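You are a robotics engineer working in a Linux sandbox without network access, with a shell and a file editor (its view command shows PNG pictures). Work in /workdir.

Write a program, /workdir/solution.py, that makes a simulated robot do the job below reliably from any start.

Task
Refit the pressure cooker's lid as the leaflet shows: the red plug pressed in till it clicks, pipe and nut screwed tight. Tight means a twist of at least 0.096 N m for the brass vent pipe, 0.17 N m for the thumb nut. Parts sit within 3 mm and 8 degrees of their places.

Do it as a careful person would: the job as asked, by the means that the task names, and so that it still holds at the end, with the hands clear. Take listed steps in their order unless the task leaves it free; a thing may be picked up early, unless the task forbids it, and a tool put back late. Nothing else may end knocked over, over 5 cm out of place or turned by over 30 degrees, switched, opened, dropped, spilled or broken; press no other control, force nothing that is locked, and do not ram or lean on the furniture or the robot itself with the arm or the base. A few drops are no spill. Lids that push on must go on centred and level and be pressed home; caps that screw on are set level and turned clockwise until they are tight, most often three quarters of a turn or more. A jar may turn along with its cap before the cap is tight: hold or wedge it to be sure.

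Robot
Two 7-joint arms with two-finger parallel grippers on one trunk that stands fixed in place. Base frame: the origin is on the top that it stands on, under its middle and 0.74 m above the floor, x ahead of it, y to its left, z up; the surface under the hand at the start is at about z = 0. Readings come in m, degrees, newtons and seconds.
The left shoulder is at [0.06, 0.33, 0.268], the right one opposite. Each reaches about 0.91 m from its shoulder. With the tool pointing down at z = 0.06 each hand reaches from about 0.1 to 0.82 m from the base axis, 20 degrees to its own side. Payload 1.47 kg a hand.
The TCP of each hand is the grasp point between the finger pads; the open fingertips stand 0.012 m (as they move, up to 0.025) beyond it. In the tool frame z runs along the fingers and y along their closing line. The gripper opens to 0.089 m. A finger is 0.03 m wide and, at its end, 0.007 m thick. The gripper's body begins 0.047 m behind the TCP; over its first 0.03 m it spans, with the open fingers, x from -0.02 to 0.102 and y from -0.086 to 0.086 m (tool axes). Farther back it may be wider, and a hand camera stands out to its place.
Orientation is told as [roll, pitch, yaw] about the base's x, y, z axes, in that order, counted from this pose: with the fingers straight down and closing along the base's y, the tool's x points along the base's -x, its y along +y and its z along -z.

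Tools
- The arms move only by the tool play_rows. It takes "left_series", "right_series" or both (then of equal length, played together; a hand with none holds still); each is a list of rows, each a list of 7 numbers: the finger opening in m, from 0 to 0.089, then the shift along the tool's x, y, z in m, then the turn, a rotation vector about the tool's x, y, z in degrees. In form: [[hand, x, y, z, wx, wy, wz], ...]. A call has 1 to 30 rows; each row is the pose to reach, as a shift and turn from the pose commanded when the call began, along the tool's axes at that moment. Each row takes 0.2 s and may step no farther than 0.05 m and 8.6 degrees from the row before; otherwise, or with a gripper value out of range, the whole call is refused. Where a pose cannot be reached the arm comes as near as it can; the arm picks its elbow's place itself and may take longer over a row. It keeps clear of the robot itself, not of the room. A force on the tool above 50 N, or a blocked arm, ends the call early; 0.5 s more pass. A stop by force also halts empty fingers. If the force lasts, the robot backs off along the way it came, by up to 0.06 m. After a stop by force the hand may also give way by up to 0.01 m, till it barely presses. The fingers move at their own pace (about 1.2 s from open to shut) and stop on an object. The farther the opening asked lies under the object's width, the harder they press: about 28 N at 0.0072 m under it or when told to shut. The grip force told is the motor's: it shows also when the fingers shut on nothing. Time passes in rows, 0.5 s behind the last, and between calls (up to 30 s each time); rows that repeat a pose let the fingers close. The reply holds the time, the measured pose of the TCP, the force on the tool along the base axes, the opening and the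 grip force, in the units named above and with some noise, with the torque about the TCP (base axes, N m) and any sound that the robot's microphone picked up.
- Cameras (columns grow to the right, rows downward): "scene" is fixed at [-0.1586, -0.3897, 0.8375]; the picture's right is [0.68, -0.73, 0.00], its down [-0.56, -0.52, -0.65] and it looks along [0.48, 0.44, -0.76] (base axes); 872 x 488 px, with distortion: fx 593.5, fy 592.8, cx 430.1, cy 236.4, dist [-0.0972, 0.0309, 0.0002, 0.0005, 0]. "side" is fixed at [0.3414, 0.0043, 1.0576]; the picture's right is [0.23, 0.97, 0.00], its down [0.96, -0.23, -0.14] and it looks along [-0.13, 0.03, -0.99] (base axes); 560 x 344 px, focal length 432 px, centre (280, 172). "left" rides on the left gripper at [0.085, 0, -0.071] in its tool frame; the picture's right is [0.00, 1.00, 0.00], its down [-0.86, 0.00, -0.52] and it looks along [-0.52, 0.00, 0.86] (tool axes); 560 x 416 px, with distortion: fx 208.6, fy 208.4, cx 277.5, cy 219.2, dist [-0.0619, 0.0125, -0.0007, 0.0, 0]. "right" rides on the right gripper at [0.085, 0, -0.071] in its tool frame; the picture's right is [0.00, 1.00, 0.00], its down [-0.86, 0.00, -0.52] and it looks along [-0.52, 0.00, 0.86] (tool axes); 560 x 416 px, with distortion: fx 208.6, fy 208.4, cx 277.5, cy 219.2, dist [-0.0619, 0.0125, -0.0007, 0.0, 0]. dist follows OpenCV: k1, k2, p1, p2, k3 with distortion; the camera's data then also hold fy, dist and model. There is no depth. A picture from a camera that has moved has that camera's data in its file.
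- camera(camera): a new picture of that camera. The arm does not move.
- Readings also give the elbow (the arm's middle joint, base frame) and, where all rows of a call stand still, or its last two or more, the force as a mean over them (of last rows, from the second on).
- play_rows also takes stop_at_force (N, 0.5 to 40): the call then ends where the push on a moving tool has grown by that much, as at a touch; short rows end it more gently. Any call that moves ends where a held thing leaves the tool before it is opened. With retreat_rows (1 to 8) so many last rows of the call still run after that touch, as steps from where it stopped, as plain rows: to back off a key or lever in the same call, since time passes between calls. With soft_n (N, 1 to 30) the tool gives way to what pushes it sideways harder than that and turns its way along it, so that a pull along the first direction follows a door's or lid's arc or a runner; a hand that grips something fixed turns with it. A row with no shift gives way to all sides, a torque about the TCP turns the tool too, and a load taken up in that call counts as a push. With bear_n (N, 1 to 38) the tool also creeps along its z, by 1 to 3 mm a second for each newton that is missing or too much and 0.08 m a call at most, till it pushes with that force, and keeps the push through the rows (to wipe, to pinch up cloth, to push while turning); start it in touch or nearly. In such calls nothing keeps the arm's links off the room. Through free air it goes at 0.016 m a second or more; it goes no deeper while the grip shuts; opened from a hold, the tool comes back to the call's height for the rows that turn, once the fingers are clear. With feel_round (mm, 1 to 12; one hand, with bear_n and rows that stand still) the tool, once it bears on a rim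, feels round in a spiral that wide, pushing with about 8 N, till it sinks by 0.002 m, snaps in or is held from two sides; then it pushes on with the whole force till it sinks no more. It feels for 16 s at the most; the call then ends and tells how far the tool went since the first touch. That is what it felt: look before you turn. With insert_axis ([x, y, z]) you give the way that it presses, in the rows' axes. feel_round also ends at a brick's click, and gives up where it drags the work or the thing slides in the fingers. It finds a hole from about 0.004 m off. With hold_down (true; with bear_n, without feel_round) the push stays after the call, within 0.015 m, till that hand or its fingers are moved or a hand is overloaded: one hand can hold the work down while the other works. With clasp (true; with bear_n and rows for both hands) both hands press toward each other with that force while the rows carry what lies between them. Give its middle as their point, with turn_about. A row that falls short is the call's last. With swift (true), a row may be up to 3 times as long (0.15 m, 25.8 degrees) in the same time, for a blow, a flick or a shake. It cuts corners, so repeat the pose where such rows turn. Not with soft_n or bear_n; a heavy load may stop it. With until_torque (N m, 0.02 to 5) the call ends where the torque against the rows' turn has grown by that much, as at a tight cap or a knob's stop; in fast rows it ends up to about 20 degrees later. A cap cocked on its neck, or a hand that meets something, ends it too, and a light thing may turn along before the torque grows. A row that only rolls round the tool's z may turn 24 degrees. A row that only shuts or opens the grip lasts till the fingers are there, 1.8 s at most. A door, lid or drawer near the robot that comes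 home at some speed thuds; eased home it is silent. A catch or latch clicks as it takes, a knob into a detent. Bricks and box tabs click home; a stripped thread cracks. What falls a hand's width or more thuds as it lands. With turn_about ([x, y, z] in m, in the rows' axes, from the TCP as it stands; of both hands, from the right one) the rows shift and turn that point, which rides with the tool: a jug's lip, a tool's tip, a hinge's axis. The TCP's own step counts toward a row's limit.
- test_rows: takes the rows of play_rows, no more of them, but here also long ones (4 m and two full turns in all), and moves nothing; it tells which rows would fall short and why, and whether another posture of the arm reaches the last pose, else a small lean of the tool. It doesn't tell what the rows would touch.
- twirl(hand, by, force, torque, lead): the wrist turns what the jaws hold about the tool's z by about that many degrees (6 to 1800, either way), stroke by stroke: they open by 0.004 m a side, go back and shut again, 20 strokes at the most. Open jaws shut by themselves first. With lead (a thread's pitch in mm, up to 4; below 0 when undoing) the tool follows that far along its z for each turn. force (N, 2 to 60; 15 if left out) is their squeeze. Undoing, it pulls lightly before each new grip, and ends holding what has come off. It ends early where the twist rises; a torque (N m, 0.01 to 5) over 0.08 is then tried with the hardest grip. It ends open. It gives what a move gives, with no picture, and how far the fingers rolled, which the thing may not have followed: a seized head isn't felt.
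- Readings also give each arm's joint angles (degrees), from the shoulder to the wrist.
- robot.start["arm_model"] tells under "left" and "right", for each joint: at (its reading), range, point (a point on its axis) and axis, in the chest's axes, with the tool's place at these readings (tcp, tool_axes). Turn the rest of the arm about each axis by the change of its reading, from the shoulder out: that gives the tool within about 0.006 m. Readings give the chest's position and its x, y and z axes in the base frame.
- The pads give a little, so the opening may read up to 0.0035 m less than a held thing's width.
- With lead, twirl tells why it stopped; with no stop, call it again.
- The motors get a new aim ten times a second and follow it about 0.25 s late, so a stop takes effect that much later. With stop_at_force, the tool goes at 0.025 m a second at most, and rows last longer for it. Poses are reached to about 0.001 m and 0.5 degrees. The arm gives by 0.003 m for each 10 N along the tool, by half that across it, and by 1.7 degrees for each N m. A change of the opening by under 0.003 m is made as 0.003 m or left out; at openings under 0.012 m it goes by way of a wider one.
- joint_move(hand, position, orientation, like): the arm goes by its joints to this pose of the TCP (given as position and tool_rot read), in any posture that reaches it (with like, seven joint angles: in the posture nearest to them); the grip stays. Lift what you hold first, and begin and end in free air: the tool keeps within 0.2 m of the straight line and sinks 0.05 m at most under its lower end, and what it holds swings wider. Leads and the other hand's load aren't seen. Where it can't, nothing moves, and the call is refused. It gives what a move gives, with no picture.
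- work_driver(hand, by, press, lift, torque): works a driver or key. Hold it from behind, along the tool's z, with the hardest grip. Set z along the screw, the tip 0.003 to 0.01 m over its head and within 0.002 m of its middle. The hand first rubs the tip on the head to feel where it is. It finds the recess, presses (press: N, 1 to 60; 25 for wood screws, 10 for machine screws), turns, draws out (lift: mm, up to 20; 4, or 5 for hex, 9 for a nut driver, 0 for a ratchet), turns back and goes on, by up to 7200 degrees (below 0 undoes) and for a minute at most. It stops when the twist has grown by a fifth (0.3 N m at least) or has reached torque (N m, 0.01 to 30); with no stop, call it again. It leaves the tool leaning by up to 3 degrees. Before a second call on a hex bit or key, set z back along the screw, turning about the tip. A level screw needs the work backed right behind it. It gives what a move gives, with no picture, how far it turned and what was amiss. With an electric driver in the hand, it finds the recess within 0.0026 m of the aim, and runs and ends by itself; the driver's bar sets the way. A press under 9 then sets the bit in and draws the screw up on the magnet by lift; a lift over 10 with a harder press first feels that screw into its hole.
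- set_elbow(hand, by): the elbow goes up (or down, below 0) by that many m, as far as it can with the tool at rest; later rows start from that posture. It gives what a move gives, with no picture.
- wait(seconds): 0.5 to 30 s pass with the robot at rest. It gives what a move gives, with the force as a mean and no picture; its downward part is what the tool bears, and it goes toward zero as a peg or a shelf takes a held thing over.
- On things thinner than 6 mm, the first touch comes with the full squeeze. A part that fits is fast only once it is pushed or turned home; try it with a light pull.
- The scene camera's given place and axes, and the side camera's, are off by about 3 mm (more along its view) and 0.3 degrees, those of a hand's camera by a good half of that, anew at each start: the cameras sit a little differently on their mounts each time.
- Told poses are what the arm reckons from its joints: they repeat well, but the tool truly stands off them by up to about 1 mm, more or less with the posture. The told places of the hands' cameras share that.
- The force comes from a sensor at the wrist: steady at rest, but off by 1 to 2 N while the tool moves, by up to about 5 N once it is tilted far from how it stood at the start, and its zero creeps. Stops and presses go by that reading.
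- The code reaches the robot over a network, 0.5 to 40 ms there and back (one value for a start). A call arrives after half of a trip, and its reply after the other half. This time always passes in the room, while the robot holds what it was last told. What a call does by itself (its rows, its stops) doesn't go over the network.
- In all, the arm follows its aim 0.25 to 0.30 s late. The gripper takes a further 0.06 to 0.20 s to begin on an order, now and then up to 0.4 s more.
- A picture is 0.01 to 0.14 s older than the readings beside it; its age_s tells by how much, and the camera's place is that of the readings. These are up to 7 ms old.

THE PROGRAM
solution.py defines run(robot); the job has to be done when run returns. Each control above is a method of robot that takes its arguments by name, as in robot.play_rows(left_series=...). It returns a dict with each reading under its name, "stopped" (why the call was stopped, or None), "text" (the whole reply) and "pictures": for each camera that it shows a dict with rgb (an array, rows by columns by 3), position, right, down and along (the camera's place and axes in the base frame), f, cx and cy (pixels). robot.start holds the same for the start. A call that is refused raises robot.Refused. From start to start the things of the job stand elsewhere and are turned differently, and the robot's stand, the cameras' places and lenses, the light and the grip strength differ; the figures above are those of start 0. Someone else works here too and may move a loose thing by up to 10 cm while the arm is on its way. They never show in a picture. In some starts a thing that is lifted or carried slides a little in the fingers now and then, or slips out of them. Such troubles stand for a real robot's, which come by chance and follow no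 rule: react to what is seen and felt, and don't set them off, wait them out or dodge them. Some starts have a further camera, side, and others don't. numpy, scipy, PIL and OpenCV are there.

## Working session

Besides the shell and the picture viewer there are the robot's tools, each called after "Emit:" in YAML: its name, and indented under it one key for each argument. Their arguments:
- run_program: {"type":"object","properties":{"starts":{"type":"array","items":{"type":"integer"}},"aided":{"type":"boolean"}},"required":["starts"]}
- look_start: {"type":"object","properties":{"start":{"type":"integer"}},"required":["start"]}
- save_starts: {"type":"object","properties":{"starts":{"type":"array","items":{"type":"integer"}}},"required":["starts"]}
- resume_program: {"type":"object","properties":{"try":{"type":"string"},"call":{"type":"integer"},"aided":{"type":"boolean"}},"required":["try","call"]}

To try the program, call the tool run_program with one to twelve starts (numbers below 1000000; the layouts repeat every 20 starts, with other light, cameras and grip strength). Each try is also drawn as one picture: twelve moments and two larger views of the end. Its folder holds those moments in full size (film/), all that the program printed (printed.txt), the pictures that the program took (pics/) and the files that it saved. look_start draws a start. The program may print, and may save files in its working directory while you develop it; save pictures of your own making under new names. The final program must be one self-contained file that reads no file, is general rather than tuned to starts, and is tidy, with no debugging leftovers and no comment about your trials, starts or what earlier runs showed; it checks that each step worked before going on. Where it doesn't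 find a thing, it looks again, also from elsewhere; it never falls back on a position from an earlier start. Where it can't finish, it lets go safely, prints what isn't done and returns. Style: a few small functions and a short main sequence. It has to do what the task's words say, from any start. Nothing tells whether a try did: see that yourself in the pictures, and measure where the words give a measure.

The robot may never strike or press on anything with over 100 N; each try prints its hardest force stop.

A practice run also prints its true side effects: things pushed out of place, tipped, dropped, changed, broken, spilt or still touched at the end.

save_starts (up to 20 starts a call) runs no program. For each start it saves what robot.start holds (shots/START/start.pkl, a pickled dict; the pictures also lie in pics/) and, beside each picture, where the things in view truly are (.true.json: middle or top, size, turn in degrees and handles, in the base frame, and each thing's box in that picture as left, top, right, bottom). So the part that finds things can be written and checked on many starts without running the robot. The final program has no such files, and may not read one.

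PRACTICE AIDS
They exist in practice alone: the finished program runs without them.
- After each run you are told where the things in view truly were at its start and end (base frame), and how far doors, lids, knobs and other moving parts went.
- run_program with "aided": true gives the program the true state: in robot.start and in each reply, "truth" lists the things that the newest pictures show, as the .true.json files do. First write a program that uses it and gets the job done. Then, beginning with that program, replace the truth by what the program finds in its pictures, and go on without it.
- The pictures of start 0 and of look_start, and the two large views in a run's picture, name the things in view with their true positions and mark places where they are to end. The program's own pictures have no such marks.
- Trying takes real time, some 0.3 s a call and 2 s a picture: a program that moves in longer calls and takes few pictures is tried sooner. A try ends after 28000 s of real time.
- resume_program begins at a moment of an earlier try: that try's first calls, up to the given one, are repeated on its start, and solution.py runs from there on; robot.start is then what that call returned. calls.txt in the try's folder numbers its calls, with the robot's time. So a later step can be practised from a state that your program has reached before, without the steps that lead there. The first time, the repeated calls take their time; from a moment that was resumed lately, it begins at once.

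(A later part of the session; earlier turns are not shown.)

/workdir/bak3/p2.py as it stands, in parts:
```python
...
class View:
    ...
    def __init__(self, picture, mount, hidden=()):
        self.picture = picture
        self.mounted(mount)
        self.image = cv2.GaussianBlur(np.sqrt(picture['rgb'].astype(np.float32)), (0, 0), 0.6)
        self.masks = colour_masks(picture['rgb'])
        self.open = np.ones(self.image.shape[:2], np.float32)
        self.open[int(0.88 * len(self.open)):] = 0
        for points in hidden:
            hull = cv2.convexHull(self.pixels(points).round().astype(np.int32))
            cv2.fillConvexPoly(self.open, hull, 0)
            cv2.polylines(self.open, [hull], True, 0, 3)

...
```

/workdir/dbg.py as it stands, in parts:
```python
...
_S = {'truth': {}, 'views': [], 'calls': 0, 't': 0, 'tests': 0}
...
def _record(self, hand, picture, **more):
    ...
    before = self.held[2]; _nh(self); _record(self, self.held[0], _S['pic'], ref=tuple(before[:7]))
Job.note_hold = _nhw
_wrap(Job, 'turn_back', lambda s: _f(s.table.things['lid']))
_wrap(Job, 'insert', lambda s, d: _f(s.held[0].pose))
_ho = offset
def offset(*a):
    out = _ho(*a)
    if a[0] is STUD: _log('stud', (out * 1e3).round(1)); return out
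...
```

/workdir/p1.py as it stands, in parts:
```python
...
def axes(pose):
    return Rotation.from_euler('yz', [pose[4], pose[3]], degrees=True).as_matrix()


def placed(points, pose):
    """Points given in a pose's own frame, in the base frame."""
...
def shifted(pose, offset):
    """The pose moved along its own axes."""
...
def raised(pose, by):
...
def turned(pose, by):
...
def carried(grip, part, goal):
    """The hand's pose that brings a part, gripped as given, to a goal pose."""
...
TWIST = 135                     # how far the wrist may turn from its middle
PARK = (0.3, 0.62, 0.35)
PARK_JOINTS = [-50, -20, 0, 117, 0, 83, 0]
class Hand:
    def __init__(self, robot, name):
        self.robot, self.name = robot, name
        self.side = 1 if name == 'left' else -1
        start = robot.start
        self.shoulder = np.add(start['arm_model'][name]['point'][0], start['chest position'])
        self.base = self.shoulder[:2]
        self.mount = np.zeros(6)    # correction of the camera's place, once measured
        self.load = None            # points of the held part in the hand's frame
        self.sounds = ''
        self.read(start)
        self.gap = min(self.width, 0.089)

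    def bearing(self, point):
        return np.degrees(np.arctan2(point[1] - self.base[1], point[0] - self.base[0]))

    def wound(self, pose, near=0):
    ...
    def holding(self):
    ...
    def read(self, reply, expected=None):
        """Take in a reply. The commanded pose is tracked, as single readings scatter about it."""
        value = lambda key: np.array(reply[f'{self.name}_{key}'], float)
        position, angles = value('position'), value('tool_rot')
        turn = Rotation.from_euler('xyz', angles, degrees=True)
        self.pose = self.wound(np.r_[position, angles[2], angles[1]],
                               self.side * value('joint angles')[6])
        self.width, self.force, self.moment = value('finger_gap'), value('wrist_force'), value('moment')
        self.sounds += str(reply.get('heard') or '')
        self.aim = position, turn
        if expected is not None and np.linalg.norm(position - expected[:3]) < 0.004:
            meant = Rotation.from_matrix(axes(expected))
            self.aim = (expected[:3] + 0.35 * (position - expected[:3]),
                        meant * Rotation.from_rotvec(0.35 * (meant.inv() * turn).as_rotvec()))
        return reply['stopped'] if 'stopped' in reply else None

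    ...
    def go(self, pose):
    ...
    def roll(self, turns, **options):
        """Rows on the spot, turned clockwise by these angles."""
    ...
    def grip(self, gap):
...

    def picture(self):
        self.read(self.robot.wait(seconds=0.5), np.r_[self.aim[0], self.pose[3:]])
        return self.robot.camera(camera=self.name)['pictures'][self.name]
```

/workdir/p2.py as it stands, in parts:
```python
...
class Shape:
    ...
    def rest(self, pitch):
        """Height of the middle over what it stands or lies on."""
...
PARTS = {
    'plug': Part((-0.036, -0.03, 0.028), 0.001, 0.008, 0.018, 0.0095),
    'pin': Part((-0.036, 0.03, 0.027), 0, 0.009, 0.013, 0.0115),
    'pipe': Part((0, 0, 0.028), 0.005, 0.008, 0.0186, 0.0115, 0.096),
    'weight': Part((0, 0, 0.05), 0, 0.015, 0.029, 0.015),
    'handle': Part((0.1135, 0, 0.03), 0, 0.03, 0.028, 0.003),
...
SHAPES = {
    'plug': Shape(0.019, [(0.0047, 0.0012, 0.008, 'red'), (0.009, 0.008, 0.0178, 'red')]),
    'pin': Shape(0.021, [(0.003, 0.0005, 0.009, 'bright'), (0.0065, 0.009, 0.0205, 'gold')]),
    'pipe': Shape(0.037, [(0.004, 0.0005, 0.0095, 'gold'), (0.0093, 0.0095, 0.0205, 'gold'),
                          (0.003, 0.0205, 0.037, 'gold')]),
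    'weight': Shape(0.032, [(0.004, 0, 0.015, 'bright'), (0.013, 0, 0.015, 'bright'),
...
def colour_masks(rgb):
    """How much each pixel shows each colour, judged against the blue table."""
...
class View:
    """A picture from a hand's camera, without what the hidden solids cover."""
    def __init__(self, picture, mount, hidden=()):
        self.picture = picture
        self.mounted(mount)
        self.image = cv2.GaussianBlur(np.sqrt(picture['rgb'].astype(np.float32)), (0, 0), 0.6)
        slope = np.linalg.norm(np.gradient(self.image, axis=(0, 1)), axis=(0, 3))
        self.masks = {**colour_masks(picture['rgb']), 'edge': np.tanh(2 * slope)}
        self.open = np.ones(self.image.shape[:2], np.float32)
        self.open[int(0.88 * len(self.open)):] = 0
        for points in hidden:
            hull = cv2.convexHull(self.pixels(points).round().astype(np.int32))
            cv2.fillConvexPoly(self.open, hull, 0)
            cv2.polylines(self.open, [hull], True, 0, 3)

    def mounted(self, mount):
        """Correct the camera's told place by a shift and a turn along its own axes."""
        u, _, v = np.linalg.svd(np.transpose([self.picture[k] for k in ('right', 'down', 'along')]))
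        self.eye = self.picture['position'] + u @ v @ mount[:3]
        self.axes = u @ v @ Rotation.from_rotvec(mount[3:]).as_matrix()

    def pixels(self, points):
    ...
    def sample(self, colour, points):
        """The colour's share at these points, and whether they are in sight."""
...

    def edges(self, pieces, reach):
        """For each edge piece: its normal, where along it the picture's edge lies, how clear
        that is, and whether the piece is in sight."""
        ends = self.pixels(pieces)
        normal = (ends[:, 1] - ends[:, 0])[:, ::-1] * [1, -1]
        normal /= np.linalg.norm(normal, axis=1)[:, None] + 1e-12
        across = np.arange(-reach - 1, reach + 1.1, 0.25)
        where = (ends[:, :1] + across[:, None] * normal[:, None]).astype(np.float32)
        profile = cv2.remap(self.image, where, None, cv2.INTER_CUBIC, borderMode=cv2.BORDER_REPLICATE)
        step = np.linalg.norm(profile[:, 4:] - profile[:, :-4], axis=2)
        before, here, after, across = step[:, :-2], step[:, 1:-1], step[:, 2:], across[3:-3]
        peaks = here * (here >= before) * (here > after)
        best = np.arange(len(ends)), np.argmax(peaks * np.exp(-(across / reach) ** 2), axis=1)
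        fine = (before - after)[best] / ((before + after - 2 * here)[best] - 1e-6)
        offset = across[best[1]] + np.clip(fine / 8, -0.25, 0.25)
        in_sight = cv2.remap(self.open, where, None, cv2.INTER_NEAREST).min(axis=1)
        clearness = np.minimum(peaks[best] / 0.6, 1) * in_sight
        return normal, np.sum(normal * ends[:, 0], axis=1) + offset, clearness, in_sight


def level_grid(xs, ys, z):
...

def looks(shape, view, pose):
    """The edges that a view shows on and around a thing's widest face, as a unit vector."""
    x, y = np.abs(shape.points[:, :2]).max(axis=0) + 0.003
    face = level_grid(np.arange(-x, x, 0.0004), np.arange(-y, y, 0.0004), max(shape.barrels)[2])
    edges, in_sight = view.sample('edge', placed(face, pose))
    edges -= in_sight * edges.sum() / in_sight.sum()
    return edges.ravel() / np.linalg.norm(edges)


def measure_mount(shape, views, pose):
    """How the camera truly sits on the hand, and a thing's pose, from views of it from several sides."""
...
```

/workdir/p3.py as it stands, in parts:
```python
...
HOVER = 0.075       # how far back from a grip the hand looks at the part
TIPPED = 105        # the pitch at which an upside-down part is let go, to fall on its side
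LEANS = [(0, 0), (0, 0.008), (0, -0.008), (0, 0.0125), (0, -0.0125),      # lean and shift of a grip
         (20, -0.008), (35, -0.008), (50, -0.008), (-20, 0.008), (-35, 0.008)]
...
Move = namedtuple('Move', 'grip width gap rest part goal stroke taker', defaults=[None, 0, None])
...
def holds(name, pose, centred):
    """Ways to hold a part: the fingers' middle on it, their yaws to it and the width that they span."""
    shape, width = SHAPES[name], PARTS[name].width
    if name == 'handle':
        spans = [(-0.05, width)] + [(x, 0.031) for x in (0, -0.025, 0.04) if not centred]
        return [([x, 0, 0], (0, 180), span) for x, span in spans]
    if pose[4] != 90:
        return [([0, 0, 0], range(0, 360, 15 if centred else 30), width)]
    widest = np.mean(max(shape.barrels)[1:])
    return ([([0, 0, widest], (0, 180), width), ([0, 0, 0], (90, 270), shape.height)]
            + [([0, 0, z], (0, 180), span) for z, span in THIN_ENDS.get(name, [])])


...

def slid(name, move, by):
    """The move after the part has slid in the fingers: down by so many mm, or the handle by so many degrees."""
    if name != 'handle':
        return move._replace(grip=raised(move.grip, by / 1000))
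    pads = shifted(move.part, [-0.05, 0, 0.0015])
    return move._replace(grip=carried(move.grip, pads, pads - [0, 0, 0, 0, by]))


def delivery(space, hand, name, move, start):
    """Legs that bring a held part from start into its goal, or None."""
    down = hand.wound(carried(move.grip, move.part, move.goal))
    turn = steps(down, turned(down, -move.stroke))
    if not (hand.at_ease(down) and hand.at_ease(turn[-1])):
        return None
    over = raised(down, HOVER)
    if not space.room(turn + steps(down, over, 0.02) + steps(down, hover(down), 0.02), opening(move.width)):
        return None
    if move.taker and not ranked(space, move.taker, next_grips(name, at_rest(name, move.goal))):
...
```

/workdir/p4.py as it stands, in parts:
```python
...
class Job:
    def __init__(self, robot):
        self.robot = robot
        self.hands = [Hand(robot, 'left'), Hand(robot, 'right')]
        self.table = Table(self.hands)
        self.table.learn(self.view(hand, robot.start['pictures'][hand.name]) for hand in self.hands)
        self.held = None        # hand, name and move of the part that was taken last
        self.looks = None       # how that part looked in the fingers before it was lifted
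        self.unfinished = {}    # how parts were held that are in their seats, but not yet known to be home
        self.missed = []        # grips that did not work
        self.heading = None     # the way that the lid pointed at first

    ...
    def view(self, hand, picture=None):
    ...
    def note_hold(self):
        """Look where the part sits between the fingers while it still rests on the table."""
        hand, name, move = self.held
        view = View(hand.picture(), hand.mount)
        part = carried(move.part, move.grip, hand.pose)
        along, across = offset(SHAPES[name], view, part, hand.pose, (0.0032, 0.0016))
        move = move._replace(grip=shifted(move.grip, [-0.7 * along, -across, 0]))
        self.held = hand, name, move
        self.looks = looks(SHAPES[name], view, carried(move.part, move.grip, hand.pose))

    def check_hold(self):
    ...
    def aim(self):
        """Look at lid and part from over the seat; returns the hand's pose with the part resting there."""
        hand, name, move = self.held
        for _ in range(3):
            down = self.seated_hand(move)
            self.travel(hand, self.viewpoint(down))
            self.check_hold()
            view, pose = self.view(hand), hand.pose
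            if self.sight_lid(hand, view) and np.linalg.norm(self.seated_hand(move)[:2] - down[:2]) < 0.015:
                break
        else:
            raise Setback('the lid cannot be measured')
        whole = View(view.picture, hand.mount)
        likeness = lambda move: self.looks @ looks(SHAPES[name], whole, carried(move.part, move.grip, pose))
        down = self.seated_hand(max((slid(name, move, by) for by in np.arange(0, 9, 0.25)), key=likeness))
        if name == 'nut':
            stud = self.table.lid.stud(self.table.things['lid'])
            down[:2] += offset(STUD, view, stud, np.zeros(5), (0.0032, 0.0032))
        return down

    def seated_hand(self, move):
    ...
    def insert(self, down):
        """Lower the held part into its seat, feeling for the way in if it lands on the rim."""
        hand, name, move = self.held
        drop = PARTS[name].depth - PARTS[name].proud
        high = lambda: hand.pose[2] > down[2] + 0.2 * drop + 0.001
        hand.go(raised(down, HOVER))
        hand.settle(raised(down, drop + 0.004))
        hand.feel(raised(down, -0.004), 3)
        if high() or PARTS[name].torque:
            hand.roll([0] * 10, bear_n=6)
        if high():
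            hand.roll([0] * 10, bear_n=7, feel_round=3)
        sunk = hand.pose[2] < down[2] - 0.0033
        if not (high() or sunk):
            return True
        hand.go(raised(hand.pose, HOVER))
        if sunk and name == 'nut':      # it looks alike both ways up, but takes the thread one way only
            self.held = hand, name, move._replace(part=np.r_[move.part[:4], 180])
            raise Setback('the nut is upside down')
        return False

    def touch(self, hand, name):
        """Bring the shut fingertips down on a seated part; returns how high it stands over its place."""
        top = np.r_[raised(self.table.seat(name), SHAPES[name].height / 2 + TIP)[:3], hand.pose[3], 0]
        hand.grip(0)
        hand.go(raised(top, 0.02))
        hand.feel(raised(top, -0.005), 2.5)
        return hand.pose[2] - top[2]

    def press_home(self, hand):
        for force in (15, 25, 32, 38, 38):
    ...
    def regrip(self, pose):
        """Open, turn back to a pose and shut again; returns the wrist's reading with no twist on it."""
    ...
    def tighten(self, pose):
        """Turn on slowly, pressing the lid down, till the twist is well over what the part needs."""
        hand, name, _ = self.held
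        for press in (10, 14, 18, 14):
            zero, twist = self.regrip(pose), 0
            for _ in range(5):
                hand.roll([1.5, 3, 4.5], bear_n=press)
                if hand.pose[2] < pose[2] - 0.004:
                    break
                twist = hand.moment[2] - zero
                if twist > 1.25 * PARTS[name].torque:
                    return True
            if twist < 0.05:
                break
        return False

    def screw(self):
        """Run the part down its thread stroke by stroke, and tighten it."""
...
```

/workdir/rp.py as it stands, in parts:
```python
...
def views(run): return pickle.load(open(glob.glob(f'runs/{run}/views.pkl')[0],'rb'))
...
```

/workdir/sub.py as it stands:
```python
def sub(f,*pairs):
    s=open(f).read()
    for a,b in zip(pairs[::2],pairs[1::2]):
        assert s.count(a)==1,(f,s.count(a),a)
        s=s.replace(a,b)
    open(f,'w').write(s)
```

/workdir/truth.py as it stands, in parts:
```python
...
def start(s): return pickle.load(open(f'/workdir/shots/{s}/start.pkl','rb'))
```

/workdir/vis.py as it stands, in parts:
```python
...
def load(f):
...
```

View /workdir/v/a.png

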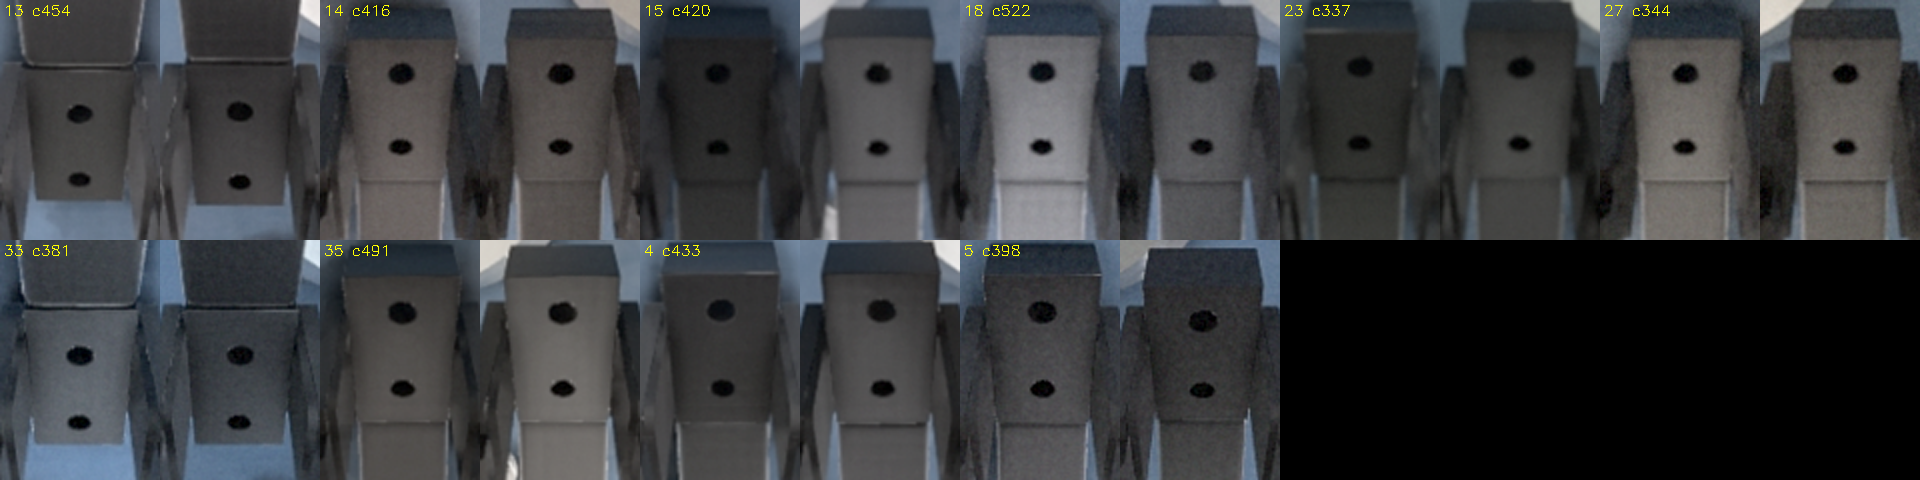

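```bash
cd /workdir && cat > t50.py <<'E'
from rp import *
for run in ('032_start4','032_start15','032_start23','032_start27'):
  for h in ('left','right'):
    D=[d for d in views(run) if d['hand']==h and d['call']>0]
    A=[];b=[];rots=[]
    for d in D:
        v=View.__new__(View); v.picture=d['picture']; v.mounted(np.zeros(6))
        A.append(np.c_[v.axes,np.eye(3)[:,:2]]); b.append(v.eye-d['pose'][:3])
        rots.append(axes(d['pose']).T@v.axes)
    A=np.concatenate(A); b=np.concatenate(b)
    x=np.linalg.lstsq(A,b,rcond=None)[0]; x0=np.linalg.lstsq(A[:,:3],b,rcond=None)[0]
    R=Rotation.from_matrix(np.array(rots)); e=(R*R.mean().inv()).as_rotvec(degrees=True)
    B=np.array([np.c_[axes(d['pose']).T[1:,:2],np.eye(2)] for d in D]).reshape(-1,4); y=np.linalg.lstsq(B,e[:,1:].ravel(),rcond=None)[0]
    print(run,h,len(D),'d',(x[3:]*1e3).round(2),'res %.2f (no d: %.2f)'%((A@x-b).std()*1e3,(A[:,:3]@x0-b).std()*1e3),'rot sd',e.std(0).round(2),'base tilt',y[:2].round(2),'res',(B@y-e[:,1:].ravel()).reshape(-1,2).std(0).round(2))
d=D[3]['picture']; print({k:v for k,v in d.items() if k!='rgb'})
E
python3 t50.py; cat start0/pics/000_left.json; python3 - <<'E'
import pickle
s=pickle.load(open('/workdir/shots/4/start.pkl','rb')); print({k:v for k,v in s.items() if k.startswith('left')})
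E
```

```text
032_start4 left 36 d [-0.01  1.43] res 0.16 (no d: 0.70) rot sd [0.15 0.04 0.03] base tilt [ 0.01 -0.04] res [0.03 0.03]
032_start4 right 46 d [1.27 0.26] res 0.15 (no d: 0.57) rot sd [0.15 0.04 0.03] base tilt [ 0.01 -0.04] res [0.03 0.03]
032_start15 left 34 d [-1.28  0.07] res 0.17 (no d: 0.61) rot sd [0.16 0.06 0.03] base tilt [ 0.01 -0.08] res [0.03 0.03]
032_start15 right 13 d [-0.08  1.32] res 0.12 (no d: 0.65) rot sd [0.13 0.07 0.03] base tilt [ 0.02 -0.09] res [0.03 0.03]
032_start23 left 25 d [-0.05  1.4 ] res 0.13 (no d: 0.64) rot sd [0.17 0.03 0.03] base tilt [ 0.   -0.03] res [0.03 0.03]
032_start23 right 18 d [1.29 0.24] res 0.16 (no d: 0.59) rot sd [0.15 0.04 0.03] base tilt [-0.01 -0.03] res [0.02 0.03]
032_start27 left 26 d [-1.26  0.63] res 0.16 (no d: 0.76) rot sd [0.14 0.05 0.03] base tilt [0.05 0.05] res [0.03 0.03]
032_start27 right 30 d [0.34 1.17] res 0.16 (no d: 0.52) rot sd [0.15 0.04 0.02] base tilt [0.02 0.04] res [0.03 0.02]
{'position': array([ 0.246 , -0.3007,  0.3301]), 'right': array([-0.9558,  0.2941,  0.0029]), 'down': array([0.2528, 0.8167, 0.5187]), 'along': array([ 0.1502,  0.4965, -0.855 ]), 'f': 208.6, 'cx': 277.5, 'cy': 219.2, 'fy': 208.4, 'dist': array([-0.0619,  0.0125, -0.0007,  0.    ,  0.    ]), 'model': 'radial', 'age_s': 0.042}
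{"position": [0.3288, 0.2043, 0.3819], "right": [-0.0003, 1.0, -0.0006], "down": [0.8557, 0.0005, 0.5174], "along": [0.5174, -0.0004, -0.8557], "f": 208.6, "cx": 277.5, "cy": 219.2, "fy": 208.4, "dist": [-0.0619, 0.0125, -0.0007, 0.0, 0], "model": "radial", "age_s": 0.115}{'left_position': [0.3735, 0.1176, 0.3597], 'left_tool_rot': [0.0, 0.0, 0.0], 'left_wrist_force': [0.0, 0.0, 0.0], 'left_moment': [0.0, 0.0, 0.0], 'left_finger_gap': 0.0888, 'left_gripper_force': 0.1, 'left_joint angles': [60.6, -20.7, -21.3, 114.4, -7.4, 85.0, -138.8], 'left_elbow': [0.048, 0.3901, 0.5589]}
```

```bash
cd /workdir && cat > t47.py <<'E'
from rp import *
P=pickle.load(open('v/pairs.pkl','rb'))
for run,a,b in [('030_start4',348,359),('030_start4',466,476),('030_start5',345,357)]:
    D={d['call']:d for d in views(run)}; D[b]['truth']['handle']['tilt']-=D[a]['truth']['handle']['tilt']; P.append((run,D[a],D[b]))
def mklook(kind,fy,mx):
    def look(n,view,pose,hand):
        shape=SHAPES[n]; x,y=np.abs(shape.points[:,:2]).max(axis=0); x+=mx; y*=fy
        fr=pose if n=='handle' else np.r_[pose[:3],hand[3],0]
        face=level_grid(np.arange(-x,-.02 if n=='handle' else x,.0004),np.arange(-y,y,.0004),max(shape.barrels)[2])
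        w=view.pixels(placed(face,fr)).astype(np.float32)
        im=cv2.remap(view.image,w,None,cv2.INTER_CUBIC)
        if kind=='img': e=im
        if kind=='dx': e=np.gradient(im,axis=0)
        if kind=='adx': e=np.tanh(2*np.linalg.norm(np.gradient(im,axis=0),axis=2,keepdims=True))
        e=e-e.mean((0,1))
        return e.ravel()/np.linalg.norm(e)
    return look
V=[('img',.65,.002),('dx',.65,.002),('adx',.65,.002),('dx',.5,.001)]
print(V); E={}
for run,A,B in P:
    n=A['held'][0]; m=Move(*B['held'][1]); va=View(A['picture'],A['mount']); vb=View({**A['picture'],'rgb':B['picture']['rgb']},A['mount']); t=B['truth'][n]
    e=carried(m.part,m.grip,B['pose'])
    true=t['tilt'] if n=='handle' else (e[2]-np.mean(t['foot_top_z']))*1e3
    out=[]; sc=[]
    for v in V:
        look=mklook(*v); ref=look(n,va,carried(m.part,m.grip,A['pose']),A['pose']); R=np.arange(-1,9,.25)
        S=[ref@look(n,vb,carried(k.part,k.grip,A['pose']),A['pose']) for k in (slid(n,m,by) for by in R)]
        out.append(float(R[np.argmax(S)])); sc.append(round(float(max(S)),2)); E.setdefault((n,v),[]).append(out[-1]-true)
    if np.abs(out).max()>.6 or true>1 or sc[1]<.5: print(run[4:],B['call'],n,'true %.1f'%true,out,sc)
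for n in PARTS: print(n.ljust(6),' '.join('%.2f/%.1f'%(np.sqrt(np.mean(np.square(E[n,v]))),np.abs(E[n,v]).max()) for v in V))
E
time python3 t47.py; grep -v "  test:" runs/032_start18/log.txt | awk '{c=substr($1,2)+0} c>=187 && c<=240' | cut -c1-200 | tail -12; sed -n 150,160p runs/032_start18/calls.txt
```

```text
[('img', 0.65, 0.002), ('dx', 0.65, 0.002), ('adx', 0.65, 0.002), ('dx', 0.5, 0.001)]
start13 122 pin true -0.1 [-0.75, 0.0, 0.0, -0.25] [0.85, 0.74, 0.74, 0.77]
start13 201 pipe true 1.5 [1.25, 1.5, 1.5, 1.5] [0.85, 0.87, 0.81, 0.87]
start13 454 handle true 3.0 [3.5, 3.75, 3.5, 3.75] [0.96, 0.9, 0.91, 0.9]
start14 383 weight true -0.1 [-0.25, 0.0, 0.0, 0.0] [0.8, 0.43, 0.6, 0.18]
start15 124 plug true -0.0 [-0.75, 0.0, 0.0, 0.0] [0.92, 0.8, 0.82, 0.78]
start15 158 pin true 0.8 [-0.75, -0.25, 0.0, -0.25] [0.8, 0.84, 0.69, 0.84]
start15 420 handle true 0.0 [0.75, 0.75, 0.25, 0.5] [0.87, 0.81, 0.83, 0.84]
start18 408 pipe true 1.0 [0.25, 1.5, 1.5, 1.5] [0.62, 0.53, 0.66, 0.5]
start18 548 nut true 0.3 [0.75, 0.5, 0.25, 0.5] [0.71, 0.73, 0.84, 0.78]
start23 115 pin true 0.0 [-0.25, -0.75, 0.0, -0.75] [0.7, 0.54, 0.8, 0.56]
start23 337 handle true 0.0 [1.0, 0.75, 0.25, 0.75] [0.77, 0.79, 0.8, 0.83]
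start27 121 pin true -0.7 [-1.0, -1.0, -0.5, -1.0] [0.88, 0.49, 0.57, 0.42]
start27 285 weight true 3.8 [5.5, 5.25, 5.25, 5.25] [0.81, 0.54, 0.57, 0.44]
start27 381 nut true 3.4 [5.5, 5.25, 5.0, 5.0] [0.46, 0.5, 0.45, 0.57]
start27 394 nut true 4.7 [6.75, 6.75, 6.5, 6.5] [0.53, 0.55, 0.53, 0.62]
start33 206 pipe true 2.5 [2.0, 2.25, 2.25, 2.25] [0.91, 0.86, 0.79, 0.86]
start4 433 handle true 0.0 [0.75, 1.0, -0.5, 1.0] [0.69, 0.63, 0.71, 0.69]
start5 398 handle true 6.0 [6.25, 6.5, 3.75, 6.5] [0.88, 0.59, 0.57, 0.61]
start4 359 handle true 4.0 [5.0, 5.0, 5.0, 5.0] [0.98, 0.93, 0.89, 0.93]
start5 357 handle true 4.0 [4.75, 5.5, 5.75, 5.5] [0.89, 0.54, 0.53, 0.57]
plug   0.54/1.2 0.44/1.0 0.52/1.2 0.50/1.2
pin    0.64/1.6 0.50/1.1 0.40/0.8 0.50/1.1
pipe   0.39/0.7 0.28/0.5 0.30/0.5 0.28/0.5
weight 0.63/1.7 0.51/1.4 0.51/1.4 0.52/1.4
handle 0.62/1.0 0.75/1.5 0.91/2.2 0.73/1.5
nut    0.86/2.1 0.79/2.0 0.71/1.8 0.70/1.8
c187 t272 find weight dict -> True [382.5 326.4 16.0 0.0 0] <weight 384 329 f0 y-51 t0> [0.64]
c187 t272 find nut dict -> True [218.9 5.8 7.0 0.0 0] <nut 220 7 f0 y-89 t0> [0.69]
c195 t282 plan pin False -> (L Move(grip[108.9 239.2 36.6 90.0 -35] w13/27 goal[250.0 60.0 10.5 -54.9 0] 0)) 
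c200 t290 find pin list -> True [108.3 247.0 10.5 0.0 0] <pin 109 249 f0 y-74 t0> [0.79]
c210 t303 pick L pin -> Move(grip[108.7 239.4 36.7 90.0 -35] w13/27 goal[250.0 60.0 10.5 -54.9 0] 0) w 0.0128
c215 t310      {'stop_at_force': 4} [244.6  55.3  36.6] 35.0 F [-0.1, 0.0, 0.2] Mz 0.07 gap 0.0128 r 4: the force on the tool changed by as
c217 t312 put_down -> None 
c219 t312 plan pin False -> (L Move(grip[250.0 60.0 36.5 125.1 0] w13/27 goal[408.9 164.9 37.5 -25.3 0] 0)) 
c225 t319 find pin list -> True [251.7 59.2 10.5 -54.9 0] <pin 252 60 f0 y-129 t0> [0.86]
c235 t331 pick L pin -> Move(grip[251.7 59.2 36.3 125.2 0] w13/27 goal[408.9 164.9 37.5 -25.3 0] 0) w 0.0131
c239 t335 sight_lid L View -> True [393.8 120.9 13.2 -70.2 0] <lid 394 123 f0 y-70 t0> agree 0.74
c239 t335 aim -> [409.9 164.9 63.3 154.8 0] <pin 409 166 f102 y-100 t3>[408.8 164.6 112.6 -25.6 -0] off [-0.  0.] slide [0. 0.]
150 215.0 s wait
151 215.0 s camera
152 216.3 s play_rows
153 217.3 s play_rows
154 218.3 s play_rows
155 220.5 s play_rows
156 221.3 s play_rows
157 222.1 s play_rows
158 223.1 s play_rows
159 224.0 s play_rows
160 228.4 s play_rows
real	0m16.737s
user	0m14.201s
sys	0m0.667s
```

```bash
cd /workdir && python3 - <<'E'
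from sub import sub
sub('p1.py',
'''        self.gap = min(self.width, 0.089)
''','''        self.gap = min(self.width, 0.089)
        position, turn = self.told
        picture = start['pictures'][name]
        self.camera = turn.inv().apply([picture['position'] - position, *map(picture.get, CAMERA_AXES)])
''',
'''PARK = (0.3''','''CAMERA_AXES = ('right', 'down', 'along')
PARK = (0.3''',
'''        self.aim = position, turn
        if expected''','''        self.aim = self.told = position, turn
        if expected''',
'''    def picture(self):
        self.read(self.robot.wait(seconds=0.5), np.r_[self.aim[0], self.pose[3:]])
        return self.robot.camera(camera=self.name)['pictures'][self.name]
''','''    def picture(self):
        """A picture at rest. The camera's place is reckoned from the hand's, so that its error turns with it."""
        self.read(self.robot.wait(seconds=0.5), np.r_[self.aim[0], self.pose[3:]])
        position, turn = self.told
        eye, *directions = turn.apply(self.camera)
        return {**self.robot.camera(camera=self.name)['pictures'][self.name],
                'position': position + eye, **dict(zip(CAMERA_AXES, directions))}
''')
sub('p2.py',
'''        slope = np.linalg.norm(np.gradient(self.image, axis=(0, 1)), axis=(0, 3))
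        self.masks = {**colour_masks(picture['rgb']), 'edge': np.tanh(2 * slope)}
''','''        self.masks = colour_masks(picture['rgb'])
''',
'''[self.picture[k] for k in ('right', 'down', 'along')]''','''[self.picture[axis] for axis in CAMERA_AXES]''',
'''def looks(shape, view, pose):
    """The edges that a view shows on and around a thing's widest face, as a unit vector."""
    x, y = np.abs(shape.points[:, :2]).max(axis=0) + 0.003
    face = level_grid(np.arange(-x, x, 0.0004), np.arange(-y, y, 0.0004), max(shape.barrels)[2])
    edges, in_sight = view.sample('edge', placed(face, pose))
    edges -= in_sight * edges.sum() / in_sight.sum()
    return edges.ravel() / np.linalg.norm(edges)


''','',
'''    def edges(self, pieces, reach):''','''    def pattern(self, grid):
        """How the picture changes along the first axis of a grid of points, as a unit vector."""
        patch = cv2.remap(self.image, self.pixels(grid).astype(np.float32), None, cv2.INTER_CUBIC)
        change = np.gradient(patch, axis=0).ravel()
        return change / np.linalg.norm(change)

    def edges(self, pieces, reach):''')
sub('p3.py',
'''def slid(name, move, by):
    """The move after the part has slid in the fingers: down by so many mm, or the handle by so many degrees."""
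    if name != 'handle':
        return move._replace(grip=raised(move.grip, by / 1000))
    pads = shifted(move.part, [-0.05, 0, 0.0015])
    return move._replace(grip=carried(move.grip, pads, pads - [0, 0, 0, 0, by]))
''','''def slid(name, move, by):
    """The move after the part has slid in the fingers: down by so many mm, or the handle by so many degrees."""
    if name != 'handle':
        return move._replace(grip=raised(move.grip, by / 1000))
    pivot = shifted(move.part, [NECK, 0, 0.0015])
    return move._replace(grip=carried(move.grip, pivot, pivot - [0, 0, 0, 0, by]))


def held_face(name, move, pose):
    """Points on the held part's upper face between the fingers, with the hand at a pose."""
    shape = SHAPES[name]
    middle, length = (NECK, 0.033) if name == 'handle' else (0, shape.radius + 0.002)
    strip = level_grid(np.arange(-length, length, 0.0004), np.linspace(-0.6, 0.6, 25) * shape.radius,
                       max(shape.barrels)[2])
    frame = np.r_[placed([middle, 0, 0], move.part), move.grip[3], 0]
    return placed(strip, carried(frame, move.grip, pose))
''',
'''        spans = [(-0.05, width)]''','''        spans = [(NECK, width)]''',
'''LEANS = [''','''NECK = -0.05        # where along the handle it is held to be seated
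LEANS = [''')
sub('p4.py',
'''        self.looks = None       # how''','''        self.pattern = None     # how''',
'''        self.looks = looks(SHAPES[name], view, carried(move.part, move.grip, hand.pose))
''','''        self.pattern = view.pattern(held_face(name, move, hand.pose))

    def present_hold(self):
        """The held part's move, corrected for what it has slid in the fingers since."""
        hand, name, move = self.held
        view = View(hand.picture(), hand.mount)
        return max((slid(name, move, by) for by in np.arange(0, 9, 0.25)),
                   key=lambda guess: self.pattern @ view.pattern(held_face(name, guess, hand.pose)))
''',
'''        """Look at lid and part from over the seat; returns the hand's pose with the part resting there."""
''','''        """Look at the lid, then from just over the seat at the part; returns the hand's pose with it seated."""
''',
'''            view, pose = self.view(hand), hand.pose
''','''            view = self.view(hand)
''',
'''        whole = View(view.picture, hand.mount)
        likeness = lambda move: self.looks @ looks(SHAPES[name], whole, carried(move.part, move.grip, pose))
        down = self.seated_hand(max((slid(name, move, by) for by in np.arange(0, 9, 0.25)), key=likeness))
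''','''        hand.go(raised(down, HOVER))
        hand.go(raised(self.seated_hand(move), PARTS[name].depth + 0.012))
        self.check_hold()
        down = self.seated_hand(self.present_hold())
''',
'''        high = lambda: hand.pose[2] > down[2] + 0.2 * drop + 0.001
        hand.go(raised(down, HOVER))
''','''        high = lambda: hand.pose[2] > down[2] + min(0.55 * drop, 0.004)
''',
'''        hand.grip(0)
        self.check_hold()
        return zero
''','''        hand.grip(0)
        if not hand.holding():
            self.table.seated.remove(name)
        self.check_hold()
        return zero
''',
'''        """Turn on slowly, pressing the lid down, till the twist is well over what the part needs."""
        hand, name, _ = self.held
        for press in (10, 14, 18, 14):
            zero, twist = self.regrip(pose), 0
            for _ in range(5):
                hand.roll([1.5, 3, 4.5], bear_n=press)
                if hand.pose[2] < pose[2] - 0.004:
                    break
                twist = hand.moment[2] - zero
                if twist > 1.25 * PARTS[name].torque:
                    return True
            if twist < 0.05:
                break
        return False
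''','''        """Turn on slowly, pressing the lid down, till the twist is well over what the part needs.
        Where the fingers slip on the knurl, they take it again at another angle."""
        hand, name, _ = self.held
        most = 0
        for angle, press in ((0, 10), (10, 10), (20, 10), (5, 13), (15, 13), (25, 13)):
            zero, twists = self.regrip(turned(pose, -angle)), [0]
            while len(twists) < 5 and twists[-1] > max(twists) - 0.025:
                hand.roll([1.5, 3, 4.5], bear_n=press)
                twists.append((hand.moment[2] - zero) * (hand.pose[2] > pose[2] - 0.004))
                if twists[-1] > PARTS[name].torque + 0.04:
                    return True
            most = max(most, *twists)
            if most < 0.05:
                break
        return most > PARTS[name].torque + 0.02
''')
sub('dbg.py',
'''Job.note_hold = _nhw
''','''Job.note_hold = _nhw
_ph = Job.present_hold
def _phw(self):
    out = _ph(self); _record(self, self.held[0], _S['pic'], over=True); return out
Job.present_hold = _phw
''')
E
sed -n '/def aim/,/def touch/p' p4.py
```

```text
    def aim(self):
        """Look at the lid, then from just over the seat at the part; returns the hand's pose with it seated."""
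        hand, name, move = self.held
        for _ in range(3):
            down = self.seated_hand(move)
            self.travel(hand, self.viewpoint(down))
            self.check_hold()
            view = self.view(hand)
            if self.sight_lid(hand, view) and np.linalg.norm(self.seated_hand(move)[:2] - down[:2]) < 0.015:
                break
        else:
            raise Setback('the lid cannot be measured')
        hand.go(raised(down, HOVER))
        hand.go(raised(self.seated_hand(move), PARTS[name].depth + 0.012))
        self.check_hold()
        down = self.seated_hand(self.present_hold())
        if name == 'nut':
            stud = self.table.lid.stud(self.table.things['lid'])
            down[:2] += offset(STUD, view, stud, np.zeros(5), (0.0032, 0.0032))
        return down

    def seated_hand(self, move):
        hand, name, _ = self.held
        seat = raised(self.table.seat(name), PARTS[name].proud)
        if name != 'handle':
            seat[3] = move.goal[3]
        return hand.wound(carried(move.grip, move.part, seat))

    def insert(self, down):
        """Lower the held part into its seat, feeling for the way in if it lands on the rim."""
        hand, name, move = self.held
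        drop = PARTS[name].depth - PARTS[name].proud
        high = lambda: hand.pose[2] > down[2] + min(0.55 * drop, 0.004)
        hand.settle(raised(down, drop + 0.004))
        hand.feel(raised(down, -0.004), 3)
        if high() or PARTS[name].torque:
            hand.roll([0] * 10, bear_n=6)
        if high():
            hand.roll([0] * 10, bear_n=7, feel_round=3)
        sunk = hand.pose[2] < down[2] - 0.0033
        if not (high() or sunk):
            return True
        hand.go(raised(hand.pose, HOVER))
        if sunk and name == 'nut':      # it looks alike both ways up, but takes the thread one way only
            self.held = hand, name, move._replace(part=np.r_[move.part[:4], 180])
            raise Setback('the nut is upside down')
        return False

    def touch(self, hand, name):
```

```bash
cd /workdir && python3 - <<'E'
from sub import sub
sub('p4.py',
'''        hand.go(raised(down, HOVER))
        hand.go(raised(self.seated_hand(move), PARTS[name].depth + 0.012))
''','''        for height in (HOVER, PARTS[name].depth + 0.012):
            hand.go(raised(self.seated_hand(move), height))
''')
E
./mk.sh p1.py p2.py p3.py p4.py dbg.py && python3 - <<'E'
import pickle, numpy as np
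from rp import *
st=pickle.load(open('shots/4/start.pkl','rb'))
class R(Fake):
    def wait(s,**k): return {**s.start,'stopped':None}
    def camera(s,camera): return {'pictures':s.start['pictures']}
job=Job(R(st)); h=job.hands[0]; p=h.picture(); q=st['pictures']['left']
print(h.camera); print([np.abs(p[k]-q[k]).max() for k in ('position','right','down','along')])
P=pickle.load(open('v/pairs.pkl','rb'))
for run,A,B in P:
    n=A['held'][0]; m=Move(*B['held'][1]); va=View(A['picture'],A['mount']); vb=View({**A['picture'],'rgb':B['picture']['rgb']},A['mount'])
    ref=va.pattern(held_face(n,m,A['pose'])); by=max(np.arange(0,9,.25),key=lambda by: ref@vb.pattern(held_face(n,slid(n,m,by),A['pose'])))
    if by>.6: print(run,n,B['call'],by)
E
```

```text
[[-0.0852  0.0014  0.0701]
 [ 0.0017  1.     -0.0004]
 [ 0.8556 -0.0013  0.5176]
 [ 0.5177 -0.0012 -0.8556]]
[np.float64(0.0), np.float64(0.0), np.float64(0.0), np.float64(0.0)]
032_start13 pipe 201 1.5
032_start13 handle 454 3.75
032_start18 pipe 408 1.5
032_start27 weight 285 5.25
032_start27 nut 381 5.25
032_start27 nut 394 6.75
032_start33 pipe 206 2.25
032_start4 handle 433 1.0
032_start5 handle 398 6.25
```

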